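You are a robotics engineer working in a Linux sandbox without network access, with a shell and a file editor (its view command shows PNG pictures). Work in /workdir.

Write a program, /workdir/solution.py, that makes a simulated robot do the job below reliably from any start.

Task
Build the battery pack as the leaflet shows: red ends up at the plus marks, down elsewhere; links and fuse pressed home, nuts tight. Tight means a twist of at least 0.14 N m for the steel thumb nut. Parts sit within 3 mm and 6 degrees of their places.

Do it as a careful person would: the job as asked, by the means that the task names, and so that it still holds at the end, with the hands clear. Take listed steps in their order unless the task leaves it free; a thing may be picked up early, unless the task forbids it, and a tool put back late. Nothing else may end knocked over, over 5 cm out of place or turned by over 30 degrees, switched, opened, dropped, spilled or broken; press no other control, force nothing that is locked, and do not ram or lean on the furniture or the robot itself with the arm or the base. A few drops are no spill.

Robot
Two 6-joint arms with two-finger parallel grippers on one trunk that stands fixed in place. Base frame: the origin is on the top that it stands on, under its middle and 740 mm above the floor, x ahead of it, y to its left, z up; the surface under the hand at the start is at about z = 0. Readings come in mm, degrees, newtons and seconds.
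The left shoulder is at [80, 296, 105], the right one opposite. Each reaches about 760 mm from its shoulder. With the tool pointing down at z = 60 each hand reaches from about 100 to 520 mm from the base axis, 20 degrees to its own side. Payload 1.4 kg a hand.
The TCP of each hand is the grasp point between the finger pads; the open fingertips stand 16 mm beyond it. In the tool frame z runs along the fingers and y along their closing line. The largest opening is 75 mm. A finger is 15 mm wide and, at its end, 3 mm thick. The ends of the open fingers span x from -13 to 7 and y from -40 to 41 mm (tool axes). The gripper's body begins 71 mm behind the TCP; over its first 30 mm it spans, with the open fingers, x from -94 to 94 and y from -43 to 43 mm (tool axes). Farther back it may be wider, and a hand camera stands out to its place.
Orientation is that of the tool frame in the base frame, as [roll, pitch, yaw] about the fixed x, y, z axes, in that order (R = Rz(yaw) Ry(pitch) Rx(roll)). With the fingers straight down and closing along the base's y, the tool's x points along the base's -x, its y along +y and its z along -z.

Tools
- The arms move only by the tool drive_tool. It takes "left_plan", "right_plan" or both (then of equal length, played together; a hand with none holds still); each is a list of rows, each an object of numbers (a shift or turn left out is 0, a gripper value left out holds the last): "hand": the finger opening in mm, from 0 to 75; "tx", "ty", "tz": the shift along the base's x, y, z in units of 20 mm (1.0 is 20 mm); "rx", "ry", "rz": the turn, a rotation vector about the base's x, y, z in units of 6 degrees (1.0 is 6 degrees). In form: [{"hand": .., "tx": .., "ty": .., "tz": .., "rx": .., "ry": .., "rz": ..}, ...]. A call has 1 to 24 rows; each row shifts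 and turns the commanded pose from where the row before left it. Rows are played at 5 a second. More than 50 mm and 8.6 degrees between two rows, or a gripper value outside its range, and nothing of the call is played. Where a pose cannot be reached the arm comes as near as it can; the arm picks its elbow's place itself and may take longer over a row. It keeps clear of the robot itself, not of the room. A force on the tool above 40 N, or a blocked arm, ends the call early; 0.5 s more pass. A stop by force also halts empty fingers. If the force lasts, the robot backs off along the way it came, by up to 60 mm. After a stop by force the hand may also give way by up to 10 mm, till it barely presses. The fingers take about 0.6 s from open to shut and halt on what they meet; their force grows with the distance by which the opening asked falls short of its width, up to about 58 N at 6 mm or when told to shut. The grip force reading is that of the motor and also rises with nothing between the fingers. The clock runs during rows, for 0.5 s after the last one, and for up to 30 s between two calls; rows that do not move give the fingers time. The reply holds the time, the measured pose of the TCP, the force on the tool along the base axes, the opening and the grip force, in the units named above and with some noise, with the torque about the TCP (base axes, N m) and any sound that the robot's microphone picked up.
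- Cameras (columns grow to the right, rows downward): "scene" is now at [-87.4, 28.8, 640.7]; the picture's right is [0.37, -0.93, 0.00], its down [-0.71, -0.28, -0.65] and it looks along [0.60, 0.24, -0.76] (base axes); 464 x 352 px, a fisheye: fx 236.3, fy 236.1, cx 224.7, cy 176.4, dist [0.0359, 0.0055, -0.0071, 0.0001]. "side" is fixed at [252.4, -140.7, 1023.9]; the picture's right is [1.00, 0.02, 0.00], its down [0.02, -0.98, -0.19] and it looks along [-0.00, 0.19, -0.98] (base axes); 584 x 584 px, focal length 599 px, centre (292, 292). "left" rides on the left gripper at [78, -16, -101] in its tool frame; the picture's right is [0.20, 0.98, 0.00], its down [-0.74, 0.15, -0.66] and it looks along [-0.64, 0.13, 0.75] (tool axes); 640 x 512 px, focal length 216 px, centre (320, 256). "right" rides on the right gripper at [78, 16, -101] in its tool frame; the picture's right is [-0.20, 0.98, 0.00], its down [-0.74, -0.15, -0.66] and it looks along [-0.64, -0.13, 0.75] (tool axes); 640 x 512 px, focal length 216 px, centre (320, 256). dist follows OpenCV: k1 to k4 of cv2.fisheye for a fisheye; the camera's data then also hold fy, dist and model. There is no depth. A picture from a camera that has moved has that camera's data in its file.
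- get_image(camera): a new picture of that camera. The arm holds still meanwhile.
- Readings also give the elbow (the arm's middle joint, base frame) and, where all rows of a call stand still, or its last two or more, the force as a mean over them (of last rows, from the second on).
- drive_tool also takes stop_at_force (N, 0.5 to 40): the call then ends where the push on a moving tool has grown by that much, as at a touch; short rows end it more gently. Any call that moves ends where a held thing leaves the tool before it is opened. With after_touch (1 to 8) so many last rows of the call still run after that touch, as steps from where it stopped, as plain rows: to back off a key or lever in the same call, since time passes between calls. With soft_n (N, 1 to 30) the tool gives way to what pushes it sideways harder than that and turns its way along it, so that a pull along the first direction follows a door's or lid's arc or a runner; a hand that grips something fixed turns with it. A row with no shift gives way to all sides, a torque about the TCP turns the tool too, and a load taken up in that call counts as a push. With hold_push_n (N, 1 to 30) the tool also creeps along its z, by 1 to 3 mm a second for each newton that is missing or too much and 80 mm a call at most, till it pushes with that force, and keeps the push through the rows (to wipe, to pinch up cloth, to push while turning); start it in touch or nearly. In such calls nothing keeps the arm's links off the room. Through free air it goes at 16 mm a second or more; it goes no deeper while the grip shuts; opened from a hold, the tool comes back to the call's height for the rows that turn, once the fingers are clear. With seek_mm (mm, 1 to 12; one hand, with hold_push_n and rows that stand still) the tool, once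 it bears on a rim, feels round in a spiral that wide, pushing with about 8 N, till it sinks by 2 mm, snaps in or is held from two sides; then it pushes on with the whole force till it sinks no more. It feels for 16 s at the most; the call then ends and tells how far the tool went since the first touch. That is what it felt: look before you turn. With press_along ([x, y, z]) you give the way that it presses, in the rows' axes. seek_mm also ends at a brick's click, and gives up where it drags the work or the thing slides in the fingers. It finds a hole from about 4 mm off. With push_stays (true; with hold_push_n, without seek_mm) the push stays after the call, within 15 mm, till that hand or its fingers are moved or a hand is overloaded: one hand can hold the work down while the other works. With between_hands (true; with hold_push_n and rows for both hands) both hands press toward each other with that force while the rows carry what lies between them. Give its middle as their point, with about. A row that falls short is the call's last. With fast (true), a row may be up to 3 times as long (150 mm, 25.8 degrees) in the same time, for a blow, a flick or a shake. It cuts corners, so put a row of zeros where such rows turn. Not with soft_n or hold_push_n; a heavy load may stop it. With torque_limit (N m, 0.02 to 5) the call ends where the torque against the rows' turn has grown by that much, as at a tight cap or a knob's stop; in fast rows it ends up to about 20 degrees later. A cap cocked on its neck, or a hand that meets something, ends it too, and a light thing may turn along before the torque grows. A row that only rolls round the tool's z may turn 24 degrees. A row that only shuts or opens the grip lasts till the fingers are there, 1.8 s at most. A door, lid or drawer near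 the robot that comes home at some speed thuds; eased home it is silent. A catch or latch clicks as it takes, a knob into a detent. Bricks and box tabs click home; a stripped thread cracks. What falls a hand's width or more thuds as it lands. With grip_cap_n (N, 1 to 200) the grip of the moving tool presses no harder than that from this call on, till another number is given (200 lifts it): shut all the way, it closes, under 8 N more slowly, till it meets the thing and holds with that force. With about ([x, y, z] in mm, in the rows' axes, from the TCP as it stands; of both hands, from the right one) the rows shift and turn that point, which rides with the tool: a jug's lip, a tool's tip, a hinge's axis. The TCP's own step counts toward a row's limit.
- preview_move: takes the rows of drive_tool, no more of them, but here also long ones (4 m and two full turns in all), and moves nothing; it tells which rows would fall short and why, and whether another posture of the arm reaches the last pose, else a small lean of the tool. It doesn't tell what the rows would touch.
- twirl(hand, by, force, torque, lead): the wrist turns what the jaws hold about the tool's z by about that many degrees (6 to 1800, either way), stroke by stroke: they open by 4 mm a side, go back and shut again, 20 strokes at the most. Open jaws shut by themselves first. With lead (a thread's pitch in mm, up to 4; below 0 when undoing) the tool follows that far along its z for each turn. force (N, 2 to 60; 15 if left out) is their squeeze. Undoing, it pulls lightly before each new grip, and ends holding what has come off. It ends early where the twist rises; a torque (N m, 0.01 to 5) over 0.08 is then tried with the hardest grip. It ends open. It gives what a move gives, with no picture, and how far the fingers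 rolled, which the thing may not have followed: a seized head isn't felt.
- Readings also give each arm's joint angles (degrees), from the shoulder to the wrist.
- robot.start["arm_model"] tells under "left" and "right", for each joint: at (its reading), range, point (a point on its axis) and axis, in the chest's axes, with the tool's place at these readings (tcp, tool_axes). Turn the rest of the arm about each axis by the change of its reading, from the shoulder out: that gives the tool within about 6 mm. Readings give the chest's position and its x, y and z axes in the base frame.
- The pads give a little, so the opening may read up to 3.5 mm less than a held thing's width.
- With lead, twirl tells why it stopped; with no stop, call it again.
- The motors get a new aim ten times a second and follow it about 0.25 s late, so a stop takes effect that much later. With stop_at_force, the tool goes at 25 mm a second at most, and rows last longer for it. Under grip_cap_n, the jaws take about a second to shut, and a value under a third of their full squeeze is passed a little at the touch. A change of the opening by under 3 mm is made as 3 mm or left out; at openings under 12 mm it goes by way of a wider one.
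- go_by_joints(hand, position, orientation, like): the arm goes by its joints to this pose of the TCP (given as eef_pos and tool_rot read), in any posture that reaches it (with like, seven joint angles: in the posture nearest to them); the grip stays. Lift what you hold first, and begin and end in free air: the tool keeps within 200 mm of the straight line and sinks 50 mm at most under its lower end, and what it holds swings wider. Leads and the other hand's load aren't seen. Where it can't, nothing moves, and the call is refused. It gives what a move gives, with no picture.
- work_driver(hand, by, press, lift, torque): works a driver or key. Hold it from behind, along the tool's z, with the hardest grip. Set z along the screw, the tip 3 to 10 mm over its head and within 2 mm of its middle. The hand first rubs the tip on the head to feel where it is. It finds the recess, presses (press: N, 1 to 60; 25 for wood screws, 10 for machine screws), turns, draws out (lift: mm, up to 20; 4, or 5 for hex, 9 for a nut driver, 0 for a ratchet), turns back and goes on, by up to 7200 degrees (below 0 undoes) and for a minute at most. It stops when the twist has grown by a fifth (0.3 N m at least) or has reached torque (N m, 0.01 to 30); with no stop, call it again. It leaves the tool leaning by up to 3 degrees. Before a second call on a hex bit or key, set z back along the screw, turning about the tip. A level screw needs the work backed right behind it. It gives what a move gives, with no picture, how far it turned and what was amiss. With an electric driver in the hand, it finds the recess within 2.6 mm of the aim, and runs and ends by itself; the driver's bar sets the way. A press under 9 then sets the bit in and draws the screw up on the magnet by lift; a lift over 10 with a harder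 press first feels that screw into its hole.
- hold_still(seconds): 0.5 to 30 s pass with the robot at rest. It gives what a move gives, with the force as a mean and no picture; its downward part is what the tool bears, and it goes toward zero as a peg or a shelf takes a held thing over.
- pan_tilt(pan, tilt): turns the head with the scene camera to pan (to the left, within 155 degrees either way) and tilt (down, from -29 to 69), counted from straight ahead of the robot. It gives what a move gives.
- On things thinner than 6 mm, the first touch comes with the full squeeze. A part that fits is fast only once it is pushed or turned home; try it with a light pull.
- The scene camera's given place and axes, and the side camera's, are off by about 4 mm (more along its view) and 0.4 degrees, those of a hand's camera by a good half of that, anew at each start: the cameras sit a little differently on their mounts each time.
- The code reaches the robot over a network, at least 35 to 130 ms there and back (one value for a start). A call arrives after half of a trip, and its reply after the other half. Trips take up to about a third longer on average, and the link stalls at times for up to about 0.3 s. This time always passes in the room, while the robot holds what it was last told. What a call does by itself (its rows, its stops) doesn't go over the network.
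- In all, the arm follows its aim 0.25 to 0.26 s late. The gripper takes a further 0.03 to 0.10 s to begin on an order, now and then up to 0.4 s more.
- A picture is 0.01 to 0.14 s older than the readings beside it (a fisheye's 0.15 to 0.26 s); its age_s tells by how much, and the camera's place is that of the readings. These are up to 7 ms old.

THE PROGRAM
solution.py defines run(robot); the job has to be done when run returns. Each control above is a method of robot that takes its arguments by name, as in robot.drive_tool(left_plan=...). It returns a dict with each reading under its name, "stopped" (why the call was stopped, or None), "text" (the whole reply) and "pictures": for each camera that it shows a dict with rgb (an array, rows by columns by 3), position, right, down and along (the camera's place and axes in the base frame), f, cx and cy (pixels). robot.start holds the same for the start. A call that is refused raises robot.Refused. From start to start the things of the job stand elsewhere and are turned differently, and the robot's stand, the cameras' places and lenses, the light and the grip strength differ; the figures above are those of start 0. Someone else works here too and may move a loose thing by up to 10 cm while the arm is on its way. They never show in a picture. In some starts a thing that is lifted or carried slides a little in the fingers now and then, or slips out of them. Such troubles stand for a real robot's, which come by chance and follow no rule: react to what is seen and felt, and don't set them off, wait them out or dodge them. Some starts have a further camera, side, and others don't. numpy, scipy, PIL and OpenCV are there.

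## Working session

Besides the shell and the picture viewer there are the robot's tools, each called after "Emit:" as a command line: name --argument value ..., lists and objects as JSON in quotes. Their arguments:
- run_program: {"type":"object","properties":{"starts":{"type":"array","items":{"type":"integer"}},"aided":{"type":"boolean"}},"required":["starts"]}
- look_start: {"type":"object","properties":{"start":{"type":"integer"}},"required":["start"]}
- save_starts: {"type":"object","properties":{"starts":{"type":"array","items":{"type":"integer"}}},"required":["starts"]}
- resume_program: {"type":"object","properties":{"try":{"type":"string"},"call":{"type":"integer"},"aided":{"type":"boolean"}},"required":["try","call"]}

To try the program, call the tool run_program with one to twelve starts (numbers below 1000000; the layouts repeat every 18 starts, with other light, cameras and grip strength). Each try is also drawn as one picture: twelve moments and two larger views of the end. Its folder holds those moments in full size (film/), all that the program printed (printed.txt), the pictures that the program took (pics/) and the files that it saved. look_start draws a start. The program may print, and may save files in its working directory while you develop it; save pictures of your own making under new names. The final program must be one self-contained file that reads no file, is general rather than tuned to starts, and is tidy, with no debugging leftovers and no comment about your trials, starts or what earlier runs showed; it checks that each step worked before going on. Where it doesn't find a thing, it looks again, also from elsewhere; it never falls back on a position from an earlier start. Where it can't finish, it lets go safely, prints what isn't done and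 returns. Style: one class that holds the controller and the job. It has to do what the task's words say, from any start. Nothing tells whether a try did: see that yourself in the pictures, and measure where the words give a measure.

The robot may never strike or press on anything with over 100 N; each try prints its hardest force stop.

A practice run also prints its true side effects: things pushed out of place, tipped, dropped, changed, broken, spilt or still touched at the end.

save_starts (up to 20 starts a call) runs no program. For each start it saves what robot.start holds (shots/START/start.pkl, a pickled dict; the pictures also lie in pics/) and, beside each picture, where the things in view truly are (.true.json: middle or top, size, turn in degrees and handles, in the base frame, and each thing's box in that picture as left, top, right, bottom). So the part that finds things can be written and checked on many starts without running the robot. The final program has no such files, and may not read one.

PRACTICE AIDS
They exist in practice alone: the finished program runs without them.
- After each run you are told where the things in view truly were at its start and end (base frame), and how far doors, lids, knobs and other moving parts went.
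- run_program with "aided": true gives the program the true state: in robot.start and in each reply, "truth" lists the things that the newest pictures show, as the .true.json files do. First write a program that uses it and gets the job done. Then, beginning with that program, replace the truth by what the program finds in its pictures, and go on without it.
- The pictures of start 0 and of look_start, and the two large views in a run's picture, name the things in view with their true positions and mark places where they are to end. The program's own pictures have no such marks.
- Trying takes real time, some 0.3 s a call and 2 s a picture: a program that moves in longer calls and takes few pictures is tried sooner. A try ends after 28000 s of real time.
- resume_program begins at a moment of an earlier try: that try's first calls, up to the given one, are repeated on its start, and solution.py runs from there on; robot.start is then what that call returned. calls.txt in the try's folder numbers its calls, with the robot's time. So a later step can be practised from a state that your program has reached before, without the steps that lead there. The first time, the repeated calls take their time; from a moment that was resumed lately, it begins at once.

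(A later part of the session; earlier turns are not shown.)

```bash
cd /workdir && cat src/e2_look.py src/e3_plan.py
```

```text
    # ------------------------------------------------------------ taking pictures

    def find_fixture(self):
        """Finds the fixture with the head's camera; this sets the world frame."""
        for pan, tilt in ((0, 60), (-20, 55), (20, 55), (0, 45)):
            self.note(self.robot.pan_tilt(pan=pan, tilt=tilt))
            picture = self.robot.get_image(camera="scene")["pictures"]["scene"]
            found = fixture_in(make_view(picture, camera_frame(picture)), self.landmarks())
            if found.score > 0.35:
                self.world = found.frame
                return
        raise Setback("the fixture is not in sight")

    def hand_bodies(self, hand):
        """A gripper and what it holds, as bodies in the world."""
        tool, part = self.tool(hand), self.arms[hand].part
        held = [] if part is None else [(part.form, tool @ part.in_hand)]
        return [(gripper_shape(round(self.arms[hand].width)), tool)] + held

    def look(self, hand):
        """Takes a picture and works out from the fixture in it where the hand truly is."""
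        arm = self.arms[hand]
        picture = self.robot.get_image(camera=hand)["pictures"][hand]
        arm.read = camera_frame(picture) @ inverse(arm.given_mount)
        arm.q, arm.nudge = joints_for(hand, arm.read), None
        view = make_view(picture, np.eye(4))
        view.hand, view.gain = hand, np.median(arm.gains[-9:], axis=0) if arm.gains else np.full(3, 0.85)
        slopes = flaw_slopes(hand, arm.q[None], arm.flaws)[1][0]
        cover = slopes @ arm.flaw_cover @ slopes.T + doubt(0.8, 0.15)
        others = self.scenery() + self.resting() + self.hand_bodies(OTHER[hand])
        found = register(view, self.tool(hand), arm.mount, self.hand_bodies(hand), self.landmarks(), others, cover)
        view.cover, view.sure = found.cover, found.sure
        if found.sure:
            arm.gains.append(view.gain)
            view.gain = steady_gain(view.gain, arm.gains)
            arm.sightings.append((arm.q, self.world @ found.frame, inverse(found.cover + doubt(0.35, 0.07))))
            arm.flaws, arm.flaw_cover = fit_flaws(hand, arm.sightings[-150:], arm.flaws)
            arm.nudge = arm.q, twist(inverse(self.tool(hand)) @ found.frame)
        view.tool, view.width = self.tool(hand), arm.width
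        view.frame, view.own = view.tool @ arm.mount, self.hand_bodies(hand)
        return view

    def viewpoint(self, hand, point, distance, unlike=(), width=OPEN):
        """A posture from which the camera sees the point, unlike the given directions; or None."""
        arm, cameras, ways = self.arms[hand], [], []
        aim = pose(rotation=axes(arm.mount[:3, :3].T @ (-0.3, 0, 1), (1, 0, 0)))
        for heading, lean, roll in itertools.product(range(0, 360, 30), (12, 30, 48), range(0, 360, 30)):
            way = turn((0, 0, heading)) @ turn((0, lean, 0)) @ UP
            cameras.append(pose(point + distance * way, axes(-way, (1, 0, 0))) @ spin(z=roll))
            ways.append(way)
        q, ways = self.postures(hand, np.array(cameras) @ inverse(arm.mount @ aim)), np.array(ways)
        cost = np.linalg.norm(q - arm.q, axis=1) / 60 + np.abs(q[:, 5]) / 60 + np.abs(q[:, 4] - 90) / 50 - 2 * ways[:, 2]
        for other in unlike:
            cost += 4 * np.exp(-np.sum((ways - other) ** 2, axis=1) / 0.45 ** 2)
        order = [k for k in np.argsort(cost) if joint_room(q[k]) > 4]
        bodies = self.obstacles()
        for first in range(0, len(order), 20):
            some = order[first:first + 20]
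            hidden = trace(bodies[:len(bodies) - (not self.surveyed)], point, ways[some])[0]
            good = (self.gaps(hand, q[some], width, bodies) > 15) & ((hidden > distance) | (hidden < 12))
            if good.any():
                return q[some[good.argmax()]]
        return None

    def look_at(self, hand, point, distance, unlike=()):
        """Goes to see a point, from farther off if need be; returns the view or None."""
        width = None if self.arms[hand].part or self.arms[hand].width > OPEN - 3 else OPEN
        for extra in (0, 50, 110, 190):
            goal = self.viewpoint(hand, np.array(point, float), distance + extra, unlike, width or self.arms[hand].width)
            if goal is not None:
                self.travel(hand, goal, width)
                return self.look(hand)
        return None

    def outlooks(self, hand, spots):
        """Free postures of a hand over the table, and how well its camera sees each spot from them."""
        arm, other, count = self.arms[hand], self.arms[OTHER[hand]], 2500
        places = self.random.uniform((-290, -440, 105), (200, 440, 190), (count, 3))
        leans = self.random.normal(size=(count, 3)) * (17, 17, 0)
        tools = np.array([pose(at, turn(lean) @ turn((0, 180, 0)) @ turn((0, 0, self.random.uniform(-180, 180))))
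                          for at, lean in zip(places, leans)])
        q, bodies = self.postures(hand, tools), self.obstacles()
        good = np.flatnonzero(joint_room(q) > 4)[:300]
        good = good[self.gaps(hand, q[good], OPEN, bodies) > 15]
        balls, radii = self.balls(hand, q[good], OPEN)
        theirs, their_radii = self.balls(OTHER[hand], other.q[None], other.width)
        qualities, screens = [], self.scenery()[1:] + self.resting()
        for tool, own in zip(tools[good], balls):
            camera = tool @ arm.mount
            ranges, rays = np.linalg.norm(spots - camera[:3, 3], axis=1), unit(spots - camera[:3, 3])
            local = rays @ camera[:3, :3]
            quality = np.clip((380 - ranges) / 170, 0, 1) * np.clip(-2.2 * rays[:, 2] - 0.7, 0, 1)
            quality *= (np.abs(local[:, :2]) < local[:, 2:] * (1.25, 1.0)).all(1)
            some = np.flatnonzero(quality)
            centres, sizes = np.vstack([own, theirs[0]]) - camera[:3, 3], np.r_[radii, their_radii] + 3
            along = rays[some] @ centres.T
            hidden = (along > sizes) & (along < ranges[some, None]) & ((centres ** 2).sum(1) - along ** 2 < sizes ** 2)
            quality[some] *= ~hidden.any(1) & (trace(screens, camera[:3, 3], rays[some])[0] > ranges[some] - 15)
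            qualities.append(quality)
        return q[good], np.reshape(qualities, (len(good), len(spots)))

    def survey(self, count, about=None):
        """So many pictures that together show the workplace best, or the part of it about a point."""
        spots = grid((300, 21), (480, 33), 0) + (0, 0, 15)
        spots = spots[[self.free_place(spot + (0, 0, 110)) for spot in spots]]
        if about is None:
            interest = 1 / (1 + (distance_to(FIXTURE[0], spots) / 150) ** 4)
        else:
            interest = np.exp(-np.sum((spots - about)[:, :2] ** 2, axis=1) / 130 ** 2)
        for hand in HANDS:
            self.park(hand)
        offers = {hand: self.outlooks(hand, spots) for hand in HANDS}
        chosen, seen, views = {hand: [] for hand in HANDS}, np.zeros(len(spots)), []
        for _ in range(count):
            gains = {hand: np.r_[offers[hand][1] @ (interest * 0.45 ** seen), 0] for hand in HANDS}
            hand = max(HANDS, key=lambda hand: gains[hand].max())
            if gains[hand].max() > 0:
                q, quality = (column[gains[hand].argmax()] for column in offers[hand])
                chosen[hand].append((q, quality @ (distance_to(self.base, spots) < 100)))
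                seen += quality
                quality[:] = 0
        for hand, arm in self.arms.items():
            for width in itertools.islice(itertools.cycle((OPEN, 44, OPEN, 20)), len(chosen[hand])):
                costs = [np.linalg.norm(q - arm.q) - 20 * landmarks * (not arm.sightings) for q, landmarks in chosen[hand]]
                with contextlib.suppress(Setback):
                    self.travel(hand, chosen[hand].pop(int(np.argmin(costs)))[0], OPEN if self.surveyed else width)
                    views.append(self.look(hand))
            self.park(hand)
        return views

    def calibrate(self, hand, views):
        """Finds from the fingers in these views how the camera truly sits on the gripper."""
        arm = self.arms[hand]
        views = [view for view in views if view.hand == hand]
        mount = fit_mount(views, moved(arm.mount, arm.flaws[24:27]))
        change, arm.mount, arm.nudge = arm.mount @ inverse(mount), mount, None
        arm.sightings = [(q, tool @ change, weight) for q, tool, weight in arm.sightings]
        arm.flaws, arm.flaw_cover = fit_flaws(hand, arm.sightings, arm.flaws)
        for view in views:
            view.own = [(form, frame @ change) for form, frame in view.own]
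            view.gain = steady_gain(view.gain, arm.gains + [view.gain])

    def free_place(self, point):
        """Whether a loose part can be at this point: before the leaflet and inside nothing known."""
        local = apply(inverse(self.leaflet), point)
        behind = local[0] > 0 and abs(local[1]) < 215
        return not behind and clearance(point[None, None], np.zeros(1), self.obstacles())[0] > 0.8

    def detect(self, views, kinds):
        """Adds the parts that are missing from the model and that these views show."""
        for kind in kinds:
            missing = NEEDED[kind] - sum(part.kind == kind for part in self.parts)
            if missing > 0:
                bodies = self.landmarks()[:1] + self.landmarks()[2:] + [(form, np.eye(4)) for form in FITTINGS] + self.resting()
                others = self.landmarks() + self.scenery() + self.resting()
                for fit in search(kind, views, bodies, others, self.free_place, missing, self.random):
                    self.parts.append(SimpleNamespace(kind=kind, form=SHAPES[kind], frame=fit.frame, flat=fit.flat,
                                                      score=fit.merit, hand=None, place=None, setbacks=0))

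    # ------------------------------------------------------------ planning how to take and place a part

    def stances(self, kind, frames, ways, most_lean=62, most_skew=38):
        """Where either tool would be, within its reach, to hold a part at these poses in these ways."""
        tools = symmetries(kind)[:, None] @ np.array([way.tool for way in ways])
        rises = frames[:, 2, :3] @ tools[:, :, :3, 1:3]
        turned, way, place = np.nonzero((rises[..., 1] < -np.cos(np.radians(most_lean)))
                                        & (np.abs(rises[..., 0]) < np.sin(np.radians(most_skew))))
        tools = frames[place] @ tools[turned, way]
        lean, skew = np.degrees(np.arccos(np.clip(-tools[:, 2, 2], -1, 1))), np.degrees(np.arcsin(tools[:, 2, 1]))
        cost = np.array([each.cost / 2 for each in ways])[way] + 0.6 * (lean / 45) ** 2 + (skew / 18) ** 2
        room = np.array([joint_room(joints_for(hand, self.world @ tools)) for hand in HANDS])
        gap = floor_gap(tools)
        hand, k = np.nonzero((room > 0) & (gap > 2))
        return SimpleNamespace(place=place[k], hand=hand, way=way[k], tool=tools[k], hold=hand * len(ways) + way[k],
                               cost=cost[k] + 4 / (room[hand, k] + 3) + 3 / gap[k])

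    def tightness(self, stances, some, ways, gap, rise, part):
        """What it costs that the ways straight down to some stances are tight; infinite where they are blocked."""
        floors = [(TABLE, np.eye(4)), (FIXTURE[0], np.eye(4))]
        bodies = [body for body in self.obstacles(part) if body[0] is not TABLE and body[0] is not FIXTURE[0]]
        costs, widths = np.full(len(some), np.inf), np.array([way.width for way in ways])[stances.way[some]]
        for side, width in set(zip(stances.hand[some], widths)):
            group = np.flatnonzero((stances.hand[some] == side) & (widths == width))
            hand, tools = HANDS[side], stances.tool[some[group]]
            q = np.array([self.postures(hand, moved(tools, height * UP)) for height in (0, rise / 4, rise / 2, rise)])
            room, least = joint_room(q).min(0), np.full(len(group), 6.0)
            for level, opening in ((0, gap), (0, 0), (1, gap), (2, gap), (3, gap)):
                live = np.flatnonzero((room > 2) & (least > 0.5))
                if len(live):
                    centres, radii = self.balls(hand, q[level, live], width + opening)
                    radii = radii + 3 * (radii > 12)
                    least[live] = np.minimum(least[live], clearance(centres, radii, bodies, 6.0))
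                    least[live] *= level > 0 or clearance(centres, radii, floors, 1.0) > 0.3
            good = (room > 2) & (least > 0.5)
            line = apply(tools[good], np.linspace((14, 0, -4), self.arms[hand].mount[:3, 3], 14))
            blind = clearance(line, np.full(14, 3.0), bodies, 1.0) < 0 if good.any() else 0
            costs[group[good]] = 1.5 / (least[good] + 0.5) + 3 / room[good] + 1.0 * blind
        return costs

    def open_stances(self, part, frames, ways, gap, rise, most_lean=62):
        found = self.stances(part.kind, frames, ways, most_lean)
        found.cost += self.tightness(found, np.arange(len(found.cost)), ways, gap, rise, part)
        return found

    def relay_stances(self, kind):
        if kind not in self.relays:
            self.relays[kind] = self.stances(kind, relay_poses(kind).frames, grips(kind), most_skew=7)
        return SimpleNamespace(**{**vars(self.relays[kind]), "cost": self.relays[kind].cost.copy()})

    def plan(self, parts, goals):
        """The next move on the cheapest way of one of these parts to one of the goals, or None.

        A part is put down and gripped anew, twice at most, where no one grip leads to a goal. For
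        parts that lie about the move is a pick; for a part in the hand it is where to put it.
        """
        held, kind = parts[0] if parts[0].hand else None, parts[0].kind
        ways, spots, fitting = grips(kind), relay_poses(kind), FITS[kind]
        frames = np.array([goal.frame for goal in goals])
        ends = self.open_stances(parts[0], frames, ways, RELEASE_GAP, fitting.rise, fitting.lean)
        tables = [(self.relay_stances(kind), ways)]
        if held:
            own = [SimpleNamespace(tool=inverse(held.in_hand), width=held.grip.width, cost=0.0)]
            starts = [self.open_stances(held, frames, own, RELEASE_GAP, fitting.rise, fitting.lean),
                      self.stances(kind, spots.frames, own, most_skew=7)]
            tables.append((starts[1], own))
            for start in starts:
                start.cost[start.hand != HANDS.index(held.hand)] = np.inf
        else:
            starts = [self.open_stances(part, squared_up(kind, part.frame)[None], ways, PICK_GAP, HOVER) for part in parts]
            for part, start in zip(parts, starts):
                start.cost += 1.5 * part.setbacks + part.setbacks * self.random.random(len(start.cost))
        relays, tested = tables[0][0], np.zeros(len(spots.falls), bool)
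        tolls = RELAY_COST + (spots.falls != np.arange(len(tested)))
        for _ in range(200):
            # onward[n] is the cost from each hold to a goal by n relays; leaving[n] that from each relay pose.
            onward, leaving = [least_by(ends.hold, ends.cost, 2 * len(ways))], []
            for _ in range(2):
                leaving.append(least_by(relays.place, relays.cost + onward[-1][relays.hold], len(tested))[spots.falls] + tolls)
                onward.append(least_by(relays.hold, relays.cost + leaving[-1][relays.place], 2 * len(ways)))
            if held:
                totals = [starts[0].cost[None], starts[1].cost + np.array(leaving)[:, starts[1].place]]
            else:
                totals = [start.cost + np.array(onward)[:, start.hold] for start in starts]
            best = int(np.argmin([total.min(initial=np.inf) for total in totals]))
            if not np.isfinite(totals[best].min(initial=np.inf)):
                return None
            left, k = np.unravel_index(totals[best].argmin(), totals[best].shape)
            start, stops = starts[best], []
            hold, first = start.hold[k], start.place[k] if held and best else None
            for n in reversed(range(left + (first is not None))):
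                stop = first if first is not None and not stops else relays.place[
                    np.argmin(np.where(relays.hold == hold, relays.cost + leaving[n][relays.place], np.inf))]
                stops += [stop, spots.falls[stop]]
                hold = relays.hold[np.argmin(np.where(relays.place == stops[-1], relays.cost + onward[n][relays.hold], np.inf))]
            if tested[stops].all():
                return SimpleNamespace(part=held or parts[best], hand=HANDS[start.hand[k]], tool=start.tool[k],
                                       grip=None if held else ways[start.way[k]], cost=totals[best].min(),
                                       goal=goals[start.place[k]] if held and not best else None,
                                       rest=spots.frames[stops[1]] if stops else None)
            self.test_relay(held or parts[best], next(stop for stop in stops if not tested[stop]), tables, tested)
        return None

    def test_relay(self, part, stop, tables, tested):
        """Adds to the stances at a relay pose what the things about it cost."""
        bodies = self.resting(part) + self.scenery()[1:]
        points = apply(relay_poses(part.kind).frames[stop], part.form.points[::5])
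        free = clearance(points[None], np.zeros(len(points)), bodies)[0] > 14
        for stances, ways in tables:
            some = np.flatnonzero((stances.place == stop) & np.isfinite(stances.cost))
            stances.cost[some] += self.tightness(stances, some, ways, PICK_GAP, HOVER, part) - 0.4 if free else np.inf
        tested[stop] = True
```

```bash
cd /workdir && cat src/e4_handle.py src/e5_job.py
```

```text
    # ------------------------------------------------------------ keeping track of parts

    def surroundings(self, part, hand):
        return self.landmarks() + self.scenery() + self.resting(part) + self.hand_bodies(OTHER[hand])

    def sight(self, part, view, slack=4.0):
        """Fits a resting part anew to a fresh view; returns how it moved, or None if it is not there."""
        frame = part.frame
        cover = level_doubt(frame, slack, 0.25, 0.25, 2 * slack) if part.flat else level_doubt(frame, slack, 0.6, 2, slack)
        found = refit(part.kind, frame, cover, view, self.surroundings(part, view.hand), self.random)
        if found.count < 12:
            return np.eye(4)
        if found.merit < 0.65 * min(part.score, 0.8):
            return None
        part.frame = found.frame
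        return found.frame @ inverse(frame)

    def follow_load(self, hand, view, way, slack, swing):
        """Fits the part in a hand to that hand's view; it may have slid along a way and swung between the pads."""
        part, tool = self.arms[hand].part, view.tool
        view.own, way = view.own[:1], tool[:3, :3].T @ way * (1, 0, 1)
        cover = doubt(0.25, 0.2, 0.25, 0.3, swing, 0.3)
        cover[:3, :3] += slack ** 2 * np.outer(way, way)
        found = refit(part.kind, tool @ part.in_hand, carry_cover(cover, pose(-PAD_MIDDLE) @ part.in_hand), view,
                      self.surroundings(part, hand), self.random)
        if found.count >= 12 and found.merit > 0.4:
            part.in_hand = inverse(tool) @ found.frame
        return found

    def check_hold(self, hand):
        """Raises a setback if the hand has lost its part."""
        arm = self.arms[hand]
        part = arm.part
        if not -4.5 < arm.width - part.grip.width < 2:
            part.frame, part.hand, arm.part = self.tool(hand) @ part.in_hand, None, None
            raise Lost(part, "the %s is not in the %s hand" % (part.kind, hand))

    def look_with_load(self, hand):
        self.check_hold(hand)
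        self.follow_load(hand, self.look(hand), -UP, 2.0, 3.0)

    def close_views(self, point, count):
        views = []
        for hand in sorted(HANDS, key=lambda hand: abs(apply(self.world, point)[1] - ARM_FOOT[hand][1])):
            with contextlib.suppress(Setback):
                self.park(OTHER[hand])
                while len(views) < count:
                    view = self.look_at(hand, point, 150, [unit(view.frame[:3, 3] - point) for view in views])
                    if view is None:
                        break
                    views.append(view)
            if len(views) == count:
                break
        return views

    def missing(self):
        return [kind for kind in NEEDED if sum(part.kind == kind for part in self.parts) < NEEDED[kind]]

    def find_again(self, part):
        """Forgets where a part was and looks for it there, then about there, then everywhere."""
        point = apply(part.frame, middle_of(part.form))
        point[2] = min(point[2], 40 if distance_to(self.base, point[None] * (1, 1, 0))[0] > 15 else 100)
        views = self.close_views(point, 3)
        self.parts, count = [other for other in self.parts if other is not part], len(self.parts)
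        for more in (0, 8, 20):
            views += self.survey(more, point if more < 20 else None) if more else []
            self.detect(views, [part.kind])
            if len(self.parts) >= count:
                self.parts[-1].setbacks = part.setbacks
                return

    # ------------------------------------------------------------ taking and leaving parts

    def set_width(self, hand, width):
        self.drive(hand, [{"hand": float(min(width, OPEN))}])

    def lift(self, hand, height):
        for share in (1, 0.6, 0.3):
            with contextlib.suppress(Setback):
                return self.slide(hand, moved(self.tool(hand), share * height * UP), 14)

    def pick(self, move):
        """Comes down on a part from above, aiming by the hand's camera, and lifts it."""
        hand, part, arm, tool = move.hand, move.part, self.arms[move.hand], move.tool
        self.park(OTHER[hand])
        self.travel(hand, self.posture(hand, moved(tool, HOVER * UP)), min(OPEN, move.grip.width + PICK_GAP))
        for height in (14, 0, 0):
            change = self.sight(part, self.look(hand))
            if change is None:
                raise Lost(part, "the %s is not where it was" % part.kind)
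            tool = change @ tool
            if np.any(np.greater(apart(tool, move.tool), (7, 12))):
                raise Setback("the %s lies a little elsewhere" % part.kind)
            if height:
                self.settle(hand, moved(tool, HOVER * UP), 2.0, 5.0)
            if self.settle(hand, moved(tool, height * UP), *((1.2, 3.0) if height else (0.9, 0.9))):
                raise Setback("the way down to the %s is blocked" % part.kind)
        self.set_width(hand, 0)
        offset = twist(inverse(self.tool(hand)) @ tool) * (1, 0, 1, 0, 1, 0)
        arm.part, part.hand, part.grip, part.in_hand = part, hand, move.grip, untwist(offset) @ inverse(move.grip.tool)
        self.check_hold(hand)
        self.follow_load(hand, self.look(hand), np.cross(tool[:3, 1], UP), 1.0, 0.7)
        self.lift(hand, HOVER)
        self.look_with_load(hand)

    def let_go(self, hand, gap, rise):
        arm = self.arms[hand]
        part = arm.part
        part.frame, part.hand, arm.part = self.tool(hand) @ part.in_hand, None, None
        self.set_width(hand, part.grip.width + gap)
        self.lift(hand, rise)

    def tool_over(self, hand, frame, height):
        """The pose of the tool that holds its part this high over a pose."""
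        return moved(frame @ inverse(self.arms[hand].part.in_hand), height * UP)

    def load_miss(self, hand, frame):
        """How far the lowest end of the part in a hand is from where it is at this pose."""
        part = self.arms[hand].part
        end = lower_end(part.form, frame)
        return apply(self.tool(hand) @ part.in_hand, end) - apply(frame, end)

    def line_up(self, hand, frame, height, across):
        """Brings the part in a hand this high over a pose, till a picture shows it this near across."""
        part = self.arms[hand].part
        for _ in range(4):
            end = apply(part.in_hand, lower_end(part.form, frame))
            self.settle(hand, self.tool_over(hand, frame, height), across, 1.0, end)
            self.look_with_load(hand)
            miss = self.load_miss(hand, frame)
            if np.hypot(*miss[:2]) < 1.3 * across and abs(miss[2] - height) < 1.6:
                return

    def bring_over(self, hand, frame, height):
        self.travel(hand, self.posture(hand, self.tool_over(hand, frame, height)))
        self.look_with_load(hand)

    def put_down(self, move):
        """Leaves the part in a hand on the table, to be gripped anew."""
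        hand, part = move.hand, move.part
        frame = move.tool @ part.in_hand
        self.bring_over(hand, frame, HOVER)
        self.line_up(hand, frame, 5, 2.0)
        self.slide(hand, self.tool_over(hand, frame, -1.0), 3)
        self.let_go(hand, PICK_GAP, HOVER)
        part.frame, part.flat, part.score = move.rest, True, 0.8
        if self.sight(part, self.look(hand), 6) is None:
            raise Lost(part, "the %s did not stay where it was put" % part.kind)

    def push(self, hand, force, rows=5, **options):
        return self.drive(hand, [{}] * rows, hold_push_n=force, press_along=[0, 0, -1], **options)

    def enter(self, hand, frame, entry):
        """Gets the part in a hand past the rim of its place, which lies entry mm over its pose there."""
        for _ in range(3):
            self.line_up(hand, frame, entry + 2.5, 0.45)
            self.slide(hand, self.tool_over(hand, frame, entry - 4), 3)
            self.look_with_load(hand)
            if self.load_miss(hand, frame)[2] > entry - 1.8:
                self.push(hand, 9, 2, seek_mm=3)
                self.look_with_load(hand)
            if self.load_miss(hand, frame)[2] < entry - 1.8 or self.arms[hand].part.kind == "nut":
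                return
            self.lift(hand, 7)
            self.look_with_load(hand)
        raise Setback("the %s does not find its place" % self.arms[hand].part.kind)

    def fit_in(self, move):
        """Feels the part in a hand into its place, lets go and presses it home."""
        hand, part, fitting = move.hand, move.part, FITS[move.part.kind]
        frame = move.tool @ part.in_hand
        self.bring_over(hand, frame, fitting.rise)
        self.enter(hand, frame, fitting.entry)
        if part.kind == "nut":
            self.tighten(hand)
        else:
            for _ in range(3):
                height = self.load_miss(hand, frame)[2]
                if height > 0.6:
                    self.slide(hand, moved(self.tool(hand), -min(height + 1, 16) * UP), 4)
                    self.look_with_load(hand)
        self.let_go(hand, RELEASE_GAP, HOVER)
        part.frame, part.place, move.goal.part = frame, move.goal, part
        height = self.standing(part, self.look(hand))
        if part.kind in ("link", "fuse") or height > 1.2 and part.kind not in ("nut", "spacer"):
            self.press_home(part)

    def standing(self, part, view):
        """How high over its place a view shows a fitted part."""
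        cover = level_doubt(part.frame, 0.3, 3, 1, 1)
        found = refit(part.kind, part.frame, cover, view, self.surroundings(part, view.hand), self.random)
        return found.frame[2, 3] - part.frame[2, 3]

    def press_home(self, part):
        """Presses a fitted part down with the tips of shut fingers."""
        top = part.frame[:3, 3] * (1, 1, 0) + apply(part.frame, part.form.points)[:, 2].max() * UP
        if part.kind == "board":
            top[2] = part.frame[2, 3] + part.form.most[2]
        tools = [pose(top) @ spin(z=heading) @ spin(y=180 + lean) @ shift(-2, 0, -TIP)
                 for heading in range(0, 360, 15) for lean in (-10, 0, 10, 20)]
        ways = [SimpleNamespace(tool=inverse(part.frame) @ tool, width=0, cost=3 * tool[2, 0] ** 2) for tool in tools]
        found = self.open_stances(part, part.frame[None], ways, 0, HOVER)
        found.cost += [0.5 * (np.abs(self.arms[HANDS[side]].q - PARKED).max() < 5) for side in found.hand]
        hand, tool = HANDS[found.hand[found.cost.argmin()]], found.tool[found.cost.argmin()]
        self.park(OTHER[hand])
        self.travel(hand, self.posture(hand, moved(tool, 22 * UP)), 0)
        self.look(hand)
        self.settle(hand, moved(tool, 10 * UP), 0.6, 2.0)
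        self.look(hand)
        self.settle(hand, moved(tool, 10 * UP), 0.6, 2.0)
        self.push(hand, FITS[part.kind].push, 14)
        self.look(hand)
        self.lift(hand, 20)
        return self.standing(part, self.look(hand))

    def tighten(self, hand):
        for _ in range(4):
            self.note(self.robot.twirl(hand=hand, by=1800, force=20, torque=0.2, lead=0.8))
            self.look(hand)

    # ------------------------------------------------------------ the job

    def prepare(self):
        """Finds the fixture, calibrates both hands and finds the parts."""
        self.find_fixture()
        views = self.survey(20)
        for hand in HANDS:
            self.calibrate(hand, views)
        leaflet = leaflet_in(views)
        self.leaflet, self.surveyed = self.leaflet if leaflet is None else leaflet, True
        self.detect(views, LOOKS)
        self.stages = self.leaflet_steps()

    def leaflet_steps(self):
        """The steps of the leaflet: a name, a kind of part and the places that it goes to."""
        upright = [shift(x, y, SEAT_FLOOR) for (x, y), plus in zip(SEATS, self.plus) if plus]
        inverted = [shift(x, y, SEAT_FLOOR + 65) @ UPSIDE_DOWN for (x, y), plus in zip(SEATS, self.plus) if not plus]
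        stages = [("cells, red end up", "cell", upright), ("cells, red end down", "cell", inverted),
                  ("cell holder", "holder", [shift(z=SHOULDER)]),
                  ("links", "link", [shift(0, y, SHOULDER + 8) for y in ROWS]),
                  ("spacers", "spacer", [shift(0, y, SHOULDER + 8) for y in STUDS]),
                  ("board", "board", [shift(z=SHOULDER + 22)]),
                  ("nuts", "nut", [shift(0, y, SHOULDER + 23.6) for y in STUDS]),
                  ("fuse", "fuse", [shift(0, FUSE_Y, SHOULDER + 31.6) @ spin(z=90)])]
        return [SimpleNamespace(name=name, kind=kind, goals=[SimpleNamespace(frame=frame, part=None) for frame in frames])
                for name, kind, frames in stages]

    def advance(self, kind, goals):
        """Makes one move toward filling one of these goals."""
        parts = [part for part in self.parts if part.kind == kind and part.place is None]
        if not parts:
            self.detect(self.survey(20), [kind])
            return
        parts = [part for part in parts if part.hand] or parts
        move = self.plan(parts, goals)
        if move is None:
            raise Lost(parts[0], "no way to handle the %s" % kind)
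        if move.grip is not None:
            self.pick(move)
        elif move.goal is None:
            self.put_down(move)
        else:
            self.fit_in(move)

    def assemble(self):
        for stage in self.stages:
            for _ in range(12 * len(stage.goals)):
                goals = [goal for goal in stage.goals if goal.part is None]
                if not goals:
                    break
                try:
                    self.advance(stage.kind, goals)
                except Lost as trouble:
                    print(trouble)
                    self.find_again(trouble.part)
                except Setback as trouble:
                    print(trouble)
        for hand in HANDS:
            self.park(hand)
```

```bash
cd /workdir && cat src/c_vision.py
```

```text
# ---------------------------------------------------------------- pictures

GAMMA = 2.2
VIVID = [CODE[name] for name in ("red", "cell", "orange", "green", "yellow", "fuse")]


def colour_table():
    """The paint that each colour stands for, in steps of 4; -1 where it stands for none."""
    colours = np.stack(np.meshgrid(*[np.arange(2, 256, 4, dtype=np.float32) / 255] * 3, indexing="ij"), -1)
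    hue, purity, value = cv2.cvtColor(colours.reshape(-1, 1, 3), cv2.COLOR_RGB2HSV).reshape(-1, 3).T

    def tint(low, high, least_purity, least_value):
        return ((hue - low) % 360 < high - low) & (purity > least_purity) & (value > least_value)

    rules = {"black": (value < 0.19) & (purity * value < 0.03 + 0.2 * value) | (value < 0.15) & (hue > 175), "red": tint(-15, 14, 0.35, 0.24),
             "orange": tint(14, 37, 0.42, 0.26), "yellow": tint(37, 70, 0.5, 0.25), "green": tint(110, 175, 0.4, 0.12),
             "fuse": tint(209, 240, 0.69, 0.4) | tint(214, 240, 0.45, 0.58), "cell": tint(185, 203.5, 0.56, 0.24),
             "mat": tint(180, 240, 0.27, 0), "white": (purity < 0.27) & (value > 0.71), "plate": purity < 0.27}
    return np.select(list(rules.values()), [CODE[name] for name in rules], -1).astype(np.int8).reshape(64, 64, 64)


COLOUR_TABLE = colour_table()


def classify(colours):
    steps = np.clip(colours / 4, 0, 63).astype(int)
    return COLOUR_TABLE[steps[..., 0], steps[..., 1], steps[..., 2]]


def make_view(picture, frame):
    """A picture with its camera; the frame has x to the right, y down and z along the view."""
    return SimpleNamespace(image=picture["rgb"].astype(np.float32), frame=frame, gain=np.ones(3),
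                           f=picture["f"], centre=np.array([picture["cx"], picture["cy"]]) - 0.5,
                           bend=picture.get("dist") if picture.get("model") == "fisheye" else None, own=[])


def camera_frame(picture):
    return pose(picture["position"], axes(picture["along"], picture["right"]))


def fisheye_radius(view, angle):
    return angle * (1 + sum(k * angle ** (2 * i + 2) for i, k in enumerate(view.bend)))


def pixels(view, points):
    """Pixel places of world points; far outside the picture for what lies behind."""
    local = (points - view.frame[:3, 3]) @ view.frame[:3, :3]
    if view.bend is None:
        scale = 1 / np.maximum(local[..., 2], 1e-3)
    else:
        off = np.maximum(np.hypot(local[..., 0], local[..., 1]), 1e-6)
        scale = fisheye_radius(view, np.arctan2(off, local[..., 2])) / off
    return view.centre + view.f * local[..., :2] * scale[..., None]


def rays_of(view, places):
    flat = (np.asarray(places, float) - view.centre) / view.f
    if view.bend is not None:
        radius = np.maximum(np.linalg.norm(flat, axis=-1, keepdims=True), 1e-6)
        angle = radius
        for _ in range(5):
            angle = angle * radius / fisheye_radius(view, angle)
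        flat = flat * np.tan(np.minimum(angle, 1.5)) / radius
    return unit(np.concatenate([flat, np.ones_like(flat[..., :1])], -1)) @ view.frame[:3, :3].T


def on_level(view, places, height):
    """World points at this height that the pixels show."""
    rays, eye = rays_of(view, places), view.frame[:3, 3]
    return eye + rays * ((height - eye[2]) / np.minimum(rays[..., 2], -1e-3))[..., None]


def in_picture(view, places, border=3):
    size = np.array(view.image.shape[1::-1])
    return ((places > border) & (places < size - 1 - border)).all(-1)


def sample(image, places):
    places = np.clip(places, -10, 2000).astype(np.float32)
    rows = places.reshape(-1, places.shape[-2], 2)
    found = cv2.remap(image, rows[..., 0], rows[..., 1], cv2.INTER_LINEAR, borderMode=cv2.BORDER_REPLICATE)
    return found.reshape(places.shape[:-1] + image.shape[2:])


def body_edges(form, frame, eye):
    """Edge points of a body, with its rods' outlines as seen from the eye; their directions and paints."""
    points, along, owner = [form.points], [form.along], [form.owner]
    local = apply(inverse(frame), eye)
    for k in np.flatnonzero(form.round & form.bulky):
        low, high = form.low[k], form.high[k]
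        centre, radius = (low + high)[:2] / 2, (high[0] - low[0]) / 2
        away = local[:2] - centre
        if not form.solids[k].edges or np.hypot(*away) < 1.2 * radius or high[2] - low[2] < 3:
            continue
        z = np.linspace(low[2] + 1, high[2] - 1, int((high[2] - low[2]) / form.step) + 1)
        for side in (-1, 1):
            a = np.arctan2(away[1], away[0]) + side * np.arccos(radius / np.hypot(*away))
            points.append(np.c_[np.tile(centre + radius * np.array([np.cos(a), np.sin(a)]), (len(z), 1)), z])
            along.append(np.tile(UP, (len(z), 1)))
            owner.append(np.full(len(z), k))
    return apply(frame, np.vstack(points)), np.vstack(along) @ frame[:3, :3].T, form.paint[np.concatenate(owner)]


def seen_edges(view, bodies, others):
    """The edges of the bodies that the view should show, with the paints on both sides."""
    eye = view.frame[:3, 3]
    found = [body_edges(form, frame, eye) for form, frame in bodies]
    points, along, own = (np.concatenate(column) for column in zip(*found))
    body = np.concatenate([np.full(len(f[0]), k) for k, f in enumerate(found)])
    at = pixels(view, points)
    run = pixels(view, points + 0.2 * along) - at
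    length = np.linalg.norm(run, axis=1) * 5 * np.linalg.norm(points - eye, axis=1) / view.f
    keep = in_picture(view, at, 5) & (length > 0.15)
    points, at, run, body, own = (x[keep] for x in (points, at, run, body, own))
    normal = unit(run[:, ::-1] * (1, -1))
    everything = list(bodies) + list(others) + view.own
    steps = np.array([0.0, -1.0, 1.0, -2.5, 2.5])
    reach, paint, which = (x.reshape(5, -1) for x in trace(
        everything, eye, rays_of(view, at + steps[:, None, None] * normal).reshape(-1, 3)))
    depth = np.linalg.norm(points - eye, axis=1)
    hand = which >= len(bodies) + len(others)
    keep = (reach[0] > depth - 0.6) & (paint[1] != paint[2]) & ~(hand & (reach < depth + 3)).any(0)
    keep &= (reach[1:3] > depth - 12).all(0) & (which[1:3] == body).any(0)
    keep &= np.linalg.norm(PALETTE[paint[2]] - PALETTE[paint[1]], axis=1) > 30
    clean = (paint[1] == paint[3]) & (paint[2] == paint[4])
    facing = np.where((which[1] == body) & ((paint[1] == own) | (paint[2] != own) | (which[2] != body)), 1, -1)
    return SimpleNamespace(points=points[keep], normal=normal[keep], before=paint[1][keep], after=paint[2][keep],
                           clean=clean[keep], facing=facing[keep])


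def edge_strength(image, view, edges, at, gap):
    """How like the expected change of paint the picture is across these places: 0 to 1."""
    before, after = (sample(image, at + s * gap * edges.normal) / view.gain for s in (-1, 1))
    want = PALETTE[edges.after] - PALETTE[edges.before]
    change = after - before
    share = (change * want).sum(-1) / (want ** 2).sum(-1)
    agreement = share * np.linalg.norm(want, axis=-1) / (np.linalg.norm(change, axis=-1) + 4)
    return np.clip(2 * share, 0, 1) * np.clip(agreement, 0, 1) ** 2


def measure_edges(view, edges, at, span):
    """Offsets in pixels from these places to the edges in the picture, and their weights.

    A vivid paint is known by its hue, whatever lies beside it; steel mirrors its surroundings, so
    any contrast counts there; elsewhere the colour has to change as the two paints say.
    """
    steps = np.arange(-span - 1.5, span + 1.6, 0.5)
    line = at[:, None] + steps[:, None] * edges.normal[:, None]
    beside = 0.7 * edges.normal[:, None, ::-1] * (1, -1)
    colours = (sample(view.image, line + beside) + sample(view.image, line - beside)) / (2 * view.gain)
    want = PALETTE[edges.after] - PALETTE[edges.before]
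    size = np.linalg.norm(want, axis=1)[:, None]
    change = (colours[:, 4:] + colours[:, 3:-1] - colours[:, 1:-3] - colours[:, :-4]) / 2
    wide = colours[:, 6:] - colours[:, :-6]
    slope = np.einsum("nkc,nc->nk", change, want) / size ** 2
    likeness = np.clip(np.einsum("nkc,nc->nk", wide, want) / size / (np.linalg.norm(wide, axis=2) + 4), 0, 1) ** 2
    own = np.where(edges.facing > 0, edges.before, edges.after)
    vivid = np.isin(own, VIVID)
    shiny = (own == CODE["steel"]) & (edges.before + edges.after - own != CODE["black"])
    if vivid.any() or shiny.any():
        inside = (classify(colours) == own[:, None]).astype(float)
        drop = (inside[:, :-6] + inside[:, 1:-5] - inside[:, 6:] - inside[:, 5:-1]) * edges.facing[:, None]
        likeness[vivid], likeness[shiny] = np.clip(drop[vivid], 0.6 * likeness[vivid] ** 2, 1), 0.45
        slope[vivid | shiny] = np.linalg.norm(change[vivid | shiny], axis=2) / 110
    inner = slope[:, 1:-1]
    peak = (inner >= slope[:, :-2]) & (inner > slope[:, 2:])
    nearness = np.exp(-0.5 * (steps[3:-3] / (0.8 * span)) ** 2)
    merit = peak * np.sqrt(np.clip(inner, 0, 0.8)) * likeness * nearness
    best, row = merit.argmax(1), np.arange(len(at))
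    weight = (merit[row, best] > 0) * np.clip(4 * inner[row, best] - 0.3, 0, 1) * likeness[row, best]
    # The lens blurs light, not picture values: the edge itself is placed in linear light.
    window = colours[row[:, None], np.clip(best[:, None] + np.arange(-1, 8), 0, len(steps) - 1)]
    light = (np.maximum(window, 0) / 100) ** GAMMA
    rise = np.diff(np.einsum("nkc,nc->nk", light, light[:, -2] - light[:, 1]), axis=1)
    rise = np.maximum(rise - 0.3 * rise.max(1, keepdims=True), 0) + 1e-9
    offset = steps[3:-3][best] + rise @ np.arange(-1.75, 2, 0.5) / rise.sum(1)
    return offset, weight * np.clip(size[:, 0] / 90, 0.3, 1) * np.where(edges.clean, 1, 0.3)


def steady_gain(gain, earlier):
    """A picture's colour gain with the cast that its camera usually has."""
    cast = np.median([other / other[1] for other in earlier], axis=0)
    return cast * np.mean(gain / cast)


def balance(view, edges):
    """Sets the picture's colour gain from the plate beside its edges."""
    at = pixels(view, edges.points)
    found = [sample(view.image, at[side == CODE["plate"]] + 4 * s * edges.normal[side == CODE["plate"]])
             for s, side in ((-1, edges.before), (1, edges.after)) if (side == CODE["plate"]).sum() > 15]
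    if found:
        view.gain = np.maximum(np.percentile(np.vstack(found), 60, axis=0) / PAINT["plate"], 0.2)


def edge_slopes(view, edges, points, frame):
    """How far each edge moves across itself, in pixels, per mm and degree that the frame moves."""
    at = pixels(view, points)
    push = np.stack([((pixels(view, points + 0.1 * frame[:3, k]) - at) * edges.normal).sum(1) * 10
                     for k in range(3)], 1)
    return at, np.hstack([push, np.radians(np.cross(apply(inverse(frame), points), push))])


def align(views, bodies, others, frame, cover, spans):
    """Moves a frame that carries the bodies until their edges lie on those in the views.

    The covariance gives the doubt in the frame's six freedoms, in its own axes. The result holds
    the new frame, its covariance and the share of the expected edges that was found.
    """
    prior = inverse(cover)
    now, known, score, count = frame, prior, 0.0, 0
    for span in spans:
        carry = now @ inverse(frame)
        placed = [(form, carry @ place) for form, place in bodies]
        rows = []
        for view in views:
            edges = seen_edges(view, placed, others)
            if len(edges.points):
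                at, slopes = edge_slopes(view, edges, edges.points, now)
                rows.append((slopes, *measure_edges(view, edges, at, span), np.where(edges.clean, 1, 0.3)))
        if not rows:
            break
        slopes, offset, weight, due = (np.concatenate(column) for column in zip(*rows))
        drift, step = twist(inverse(frame) @ now), np.zeros(6)
        for scale in np.geomspace(0.7 * span, max(0.45, 0.15 * span), 6):
            left = offset - slopes @ step
            trust = weight / (1 + (left / scale) ** 2) ** 2 / (1.5 * scale) ** 2
            known = prior + (slopes.T * trust) @ slopes
            step = np.linalg.solve(known, slopes.T @ (trust * offset) - prior @ drift)
        now = now @ untwist(step)
        good = np.clip(4 * weight, 0, 1) * np.exp(-0.5 * ((offset - slopes @ step) / 0.8) ** 2)
        score, count = (good * due).sum() / due.sum(), due.sum()
    return SimpleNamespace(frame=now, cover=inverse(known), score=score, count=count)


def best_shift(view, bodies, others, frame, steps, blur):
    """The frame moved by the one of these twists that best lays the bodies' edges on the picture."""
    edges = seen_edges(view, bodies, others)
    if len(edges.points) < 5:
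        return frame
    few = np.linspace(0, len(edges.points) - 1, min(350, len(edges.points))).astype(int)
    edges = SimpleNamespace(**{name: value[few] for name, value in vars(edges).items()})
    local = apply(inverse(frame), edges.points)
    turns = Rotation.from_rotvec(steps[:, 3:], degrees=True).as_matrix()
    at = pixels(view, apply(frame, np.einsum("hij,nj->hni", turns, local) + steps[:, None, :3]))
    strength = edge_strength(cv2.GaussianBlur(view.image, (0, 0), 0.5 * blur), view, edges, at, blur)
    return frame @ untwist(steps[strength.mean(1).argmax()])


def grid(*ranges):
    """All twists with each freedom in (-limit, limit); a range is (limit, count) or 0."""
    return np.array(list(itertools.product(*[np.linspace(-r[0], r[0], r[1]) if r else [0.0] for r in ranges])))


def fixture_in(view, landmarks):
    """Searches a wide view, given in the base frame, for the fixture standing on the table."""
    frame, table = shift(320), [(TABLE, shift(320))]
    for steps, blur in ((grid((120, 21), (270, 46), 0, 0, 0, (8, 5)), 2.5), (grid((10, 7), (10, 7), 0, 0, 0, (3, 7)), 1.5)):
        frame = best_shift(view, [(form, frame) for form, _ in landmarks], table, frame, steps, blur)
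    bodies = [(form, frame) for form, _ in landmarks]
    balance(view, seen_edges(view, bodies, table))
    found = align([view], bodies, table, frame, doubt(8, 8, 6, 0.5, 0.5, 3), (3, 2, 2))
    found.frame = pose(found.frame[:3, 3] * (1, 1, 0), axes(UP, found.frame[:3, 0]))
    return found


def register(view, tool, mount, riders, landmarks, others, cover):
    """The pose of a hand's tool at which the landmarks lie where its camera's view shows them."""
    riders = [(form, inverse(tool) @ frame) for form, frame in riders]

    def put(frame):
        view.frame, view.own = frame @ mount, [(form, frame @ place) for form, place in riders]
        return frame

    def undo(frame, apparent):
        return put(frame @ inverse(apparent) @ frame)

    spread = np.sqrt(np.diag(cover))
    blur = spread[:3].max() + 4 * spread[3:].max()
    gain = view.gain
    for search in (True,) if blur > 6 else (False, True):
        now = put(tool)
        if search:
            now = undo(now, best_shift(view, landmarks, others, now, grid(0, 0, 0, (10, 17), (10, 17), (7.5, 7)), 4))
            now = undo(now, best_shift(view, landmarks, others, now, grid((8, 5), (8, 5), (10, 3), *[(2, 3)] * 3), 3))
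        balance(view, seen_edges(view, landmarks, others))
        found = align([view], landmarks, others, now, doubt(10, 4) if search else 3 * cover,
                      (8, 6, 4, 3, 2, 2) if search else (5, 3, 2) if blur > 2.5 else (3, 2))
        found.frame = undo(now, found.frame)
        miss = twist(inverse(tool) @ found.frame)
        found.sure = found.score > 0.5 and found.count > 50 and miss @ np.linalg.solve(cover, miss) < 120
        if found.sure:
            return found
        view.gain = gain
        if found.count < 120:
            break
    return SimpleNamespace(frame=put(tool), cover=cover, sure=False, score=found.score, count=found.count)


FINGER_LEVELS = [-25, -18, -12, -5, 2, 8, 13, 16]
FINGER_OUTER = ([6.2, 6.4, 6.1, 6.0, 6.0, 6.0, 6.3, 4.5], [12.6, 9.4, 7.5, 6.3, 5.1, 4.0, 2.9, 2.8])
FINGER_INNER = ([-38, -31, -27.8, -22.2, -15.8, -10.3, -6.4, -0.7], [0, 0, 0.8, 0.3, 0, 0, 0.1, 0.3])


def finger_edges(view, width):
    """The outline of both fingers in a view whose frame is the camera's pose in the tool frame."""
    points, along, outward = [], [], []
    for side in (-1, 1):
        for (x, y), out, last in [(FINGER_OUTER, 1, -24)] + [(FINGER_INNER, -1, -8)] * (width > 40):
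            z = np.arange(14.5, last, -1.2)
            line = np.c_[np.interp(z, FINGER_LEVELS, x), side * (width / 2 + np.interp(z, FINGER_LEVELS, y)), z]
            points, along = points + [line], along + [np.gradient(line, axis=0)]
            outward.append(np.tile((0, side * out, 0), (len(z), 1)))
        points.append(np.tile((FINGER_OUTER[0][-1], side * (width / 2 + 0.7), TIP), (4, 1)))
        along, outward = along + [np.tile((0, 1, 0), (4, 1))], outward + [np.tile(UP, (4, 1))]
    points, along, outward = np.vstack(points), np.vstack(along), np.vstack(outward)
    at = pixels(view, points)
    normal = unit((pixels(view, points + 0.2 * along) - at)[:, ::-1] * (1, -1))
    normal *= np.sign(((pixels(view, points + 0.3 * outward) - at) * normal).sum(1))[:, None]
    every = np.ones(len(at), int)
    return SimpleNamespace(points=points, normal=normal, before=CODE["hand"] * every, after=CODE["plate"] * every,
                           clean=every > 0, facing=every)


def fit_mount(views, mount):
    """The camera's pose in the tool frame at which the fingers lie where its views show them."""
    for span in (9, 7, 5, 4, 3, 2, 2):
        known, pull = np.eye(3), np.zeros(3)
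        for view in views:
            view = SimpleNamespace(**{**vars(view), "frame": mount})
            edges = finger_edges(view, view.width)
            at, slopes = edge_slopes(view, edges, edges.points, np.eye(4))
            offset, weight = measure_edges(view, edges, at, span)
            weighted = slopes[:, :3].T * weight / (1 + (offset / (0.4 * span)) ** 2) ** 2
            known, pull = known + weighted @ slopes[:, :3], pull + weighted @ offset
        mount = moved(mount, -np.linalg.solve(known, pull))
    return mount
```

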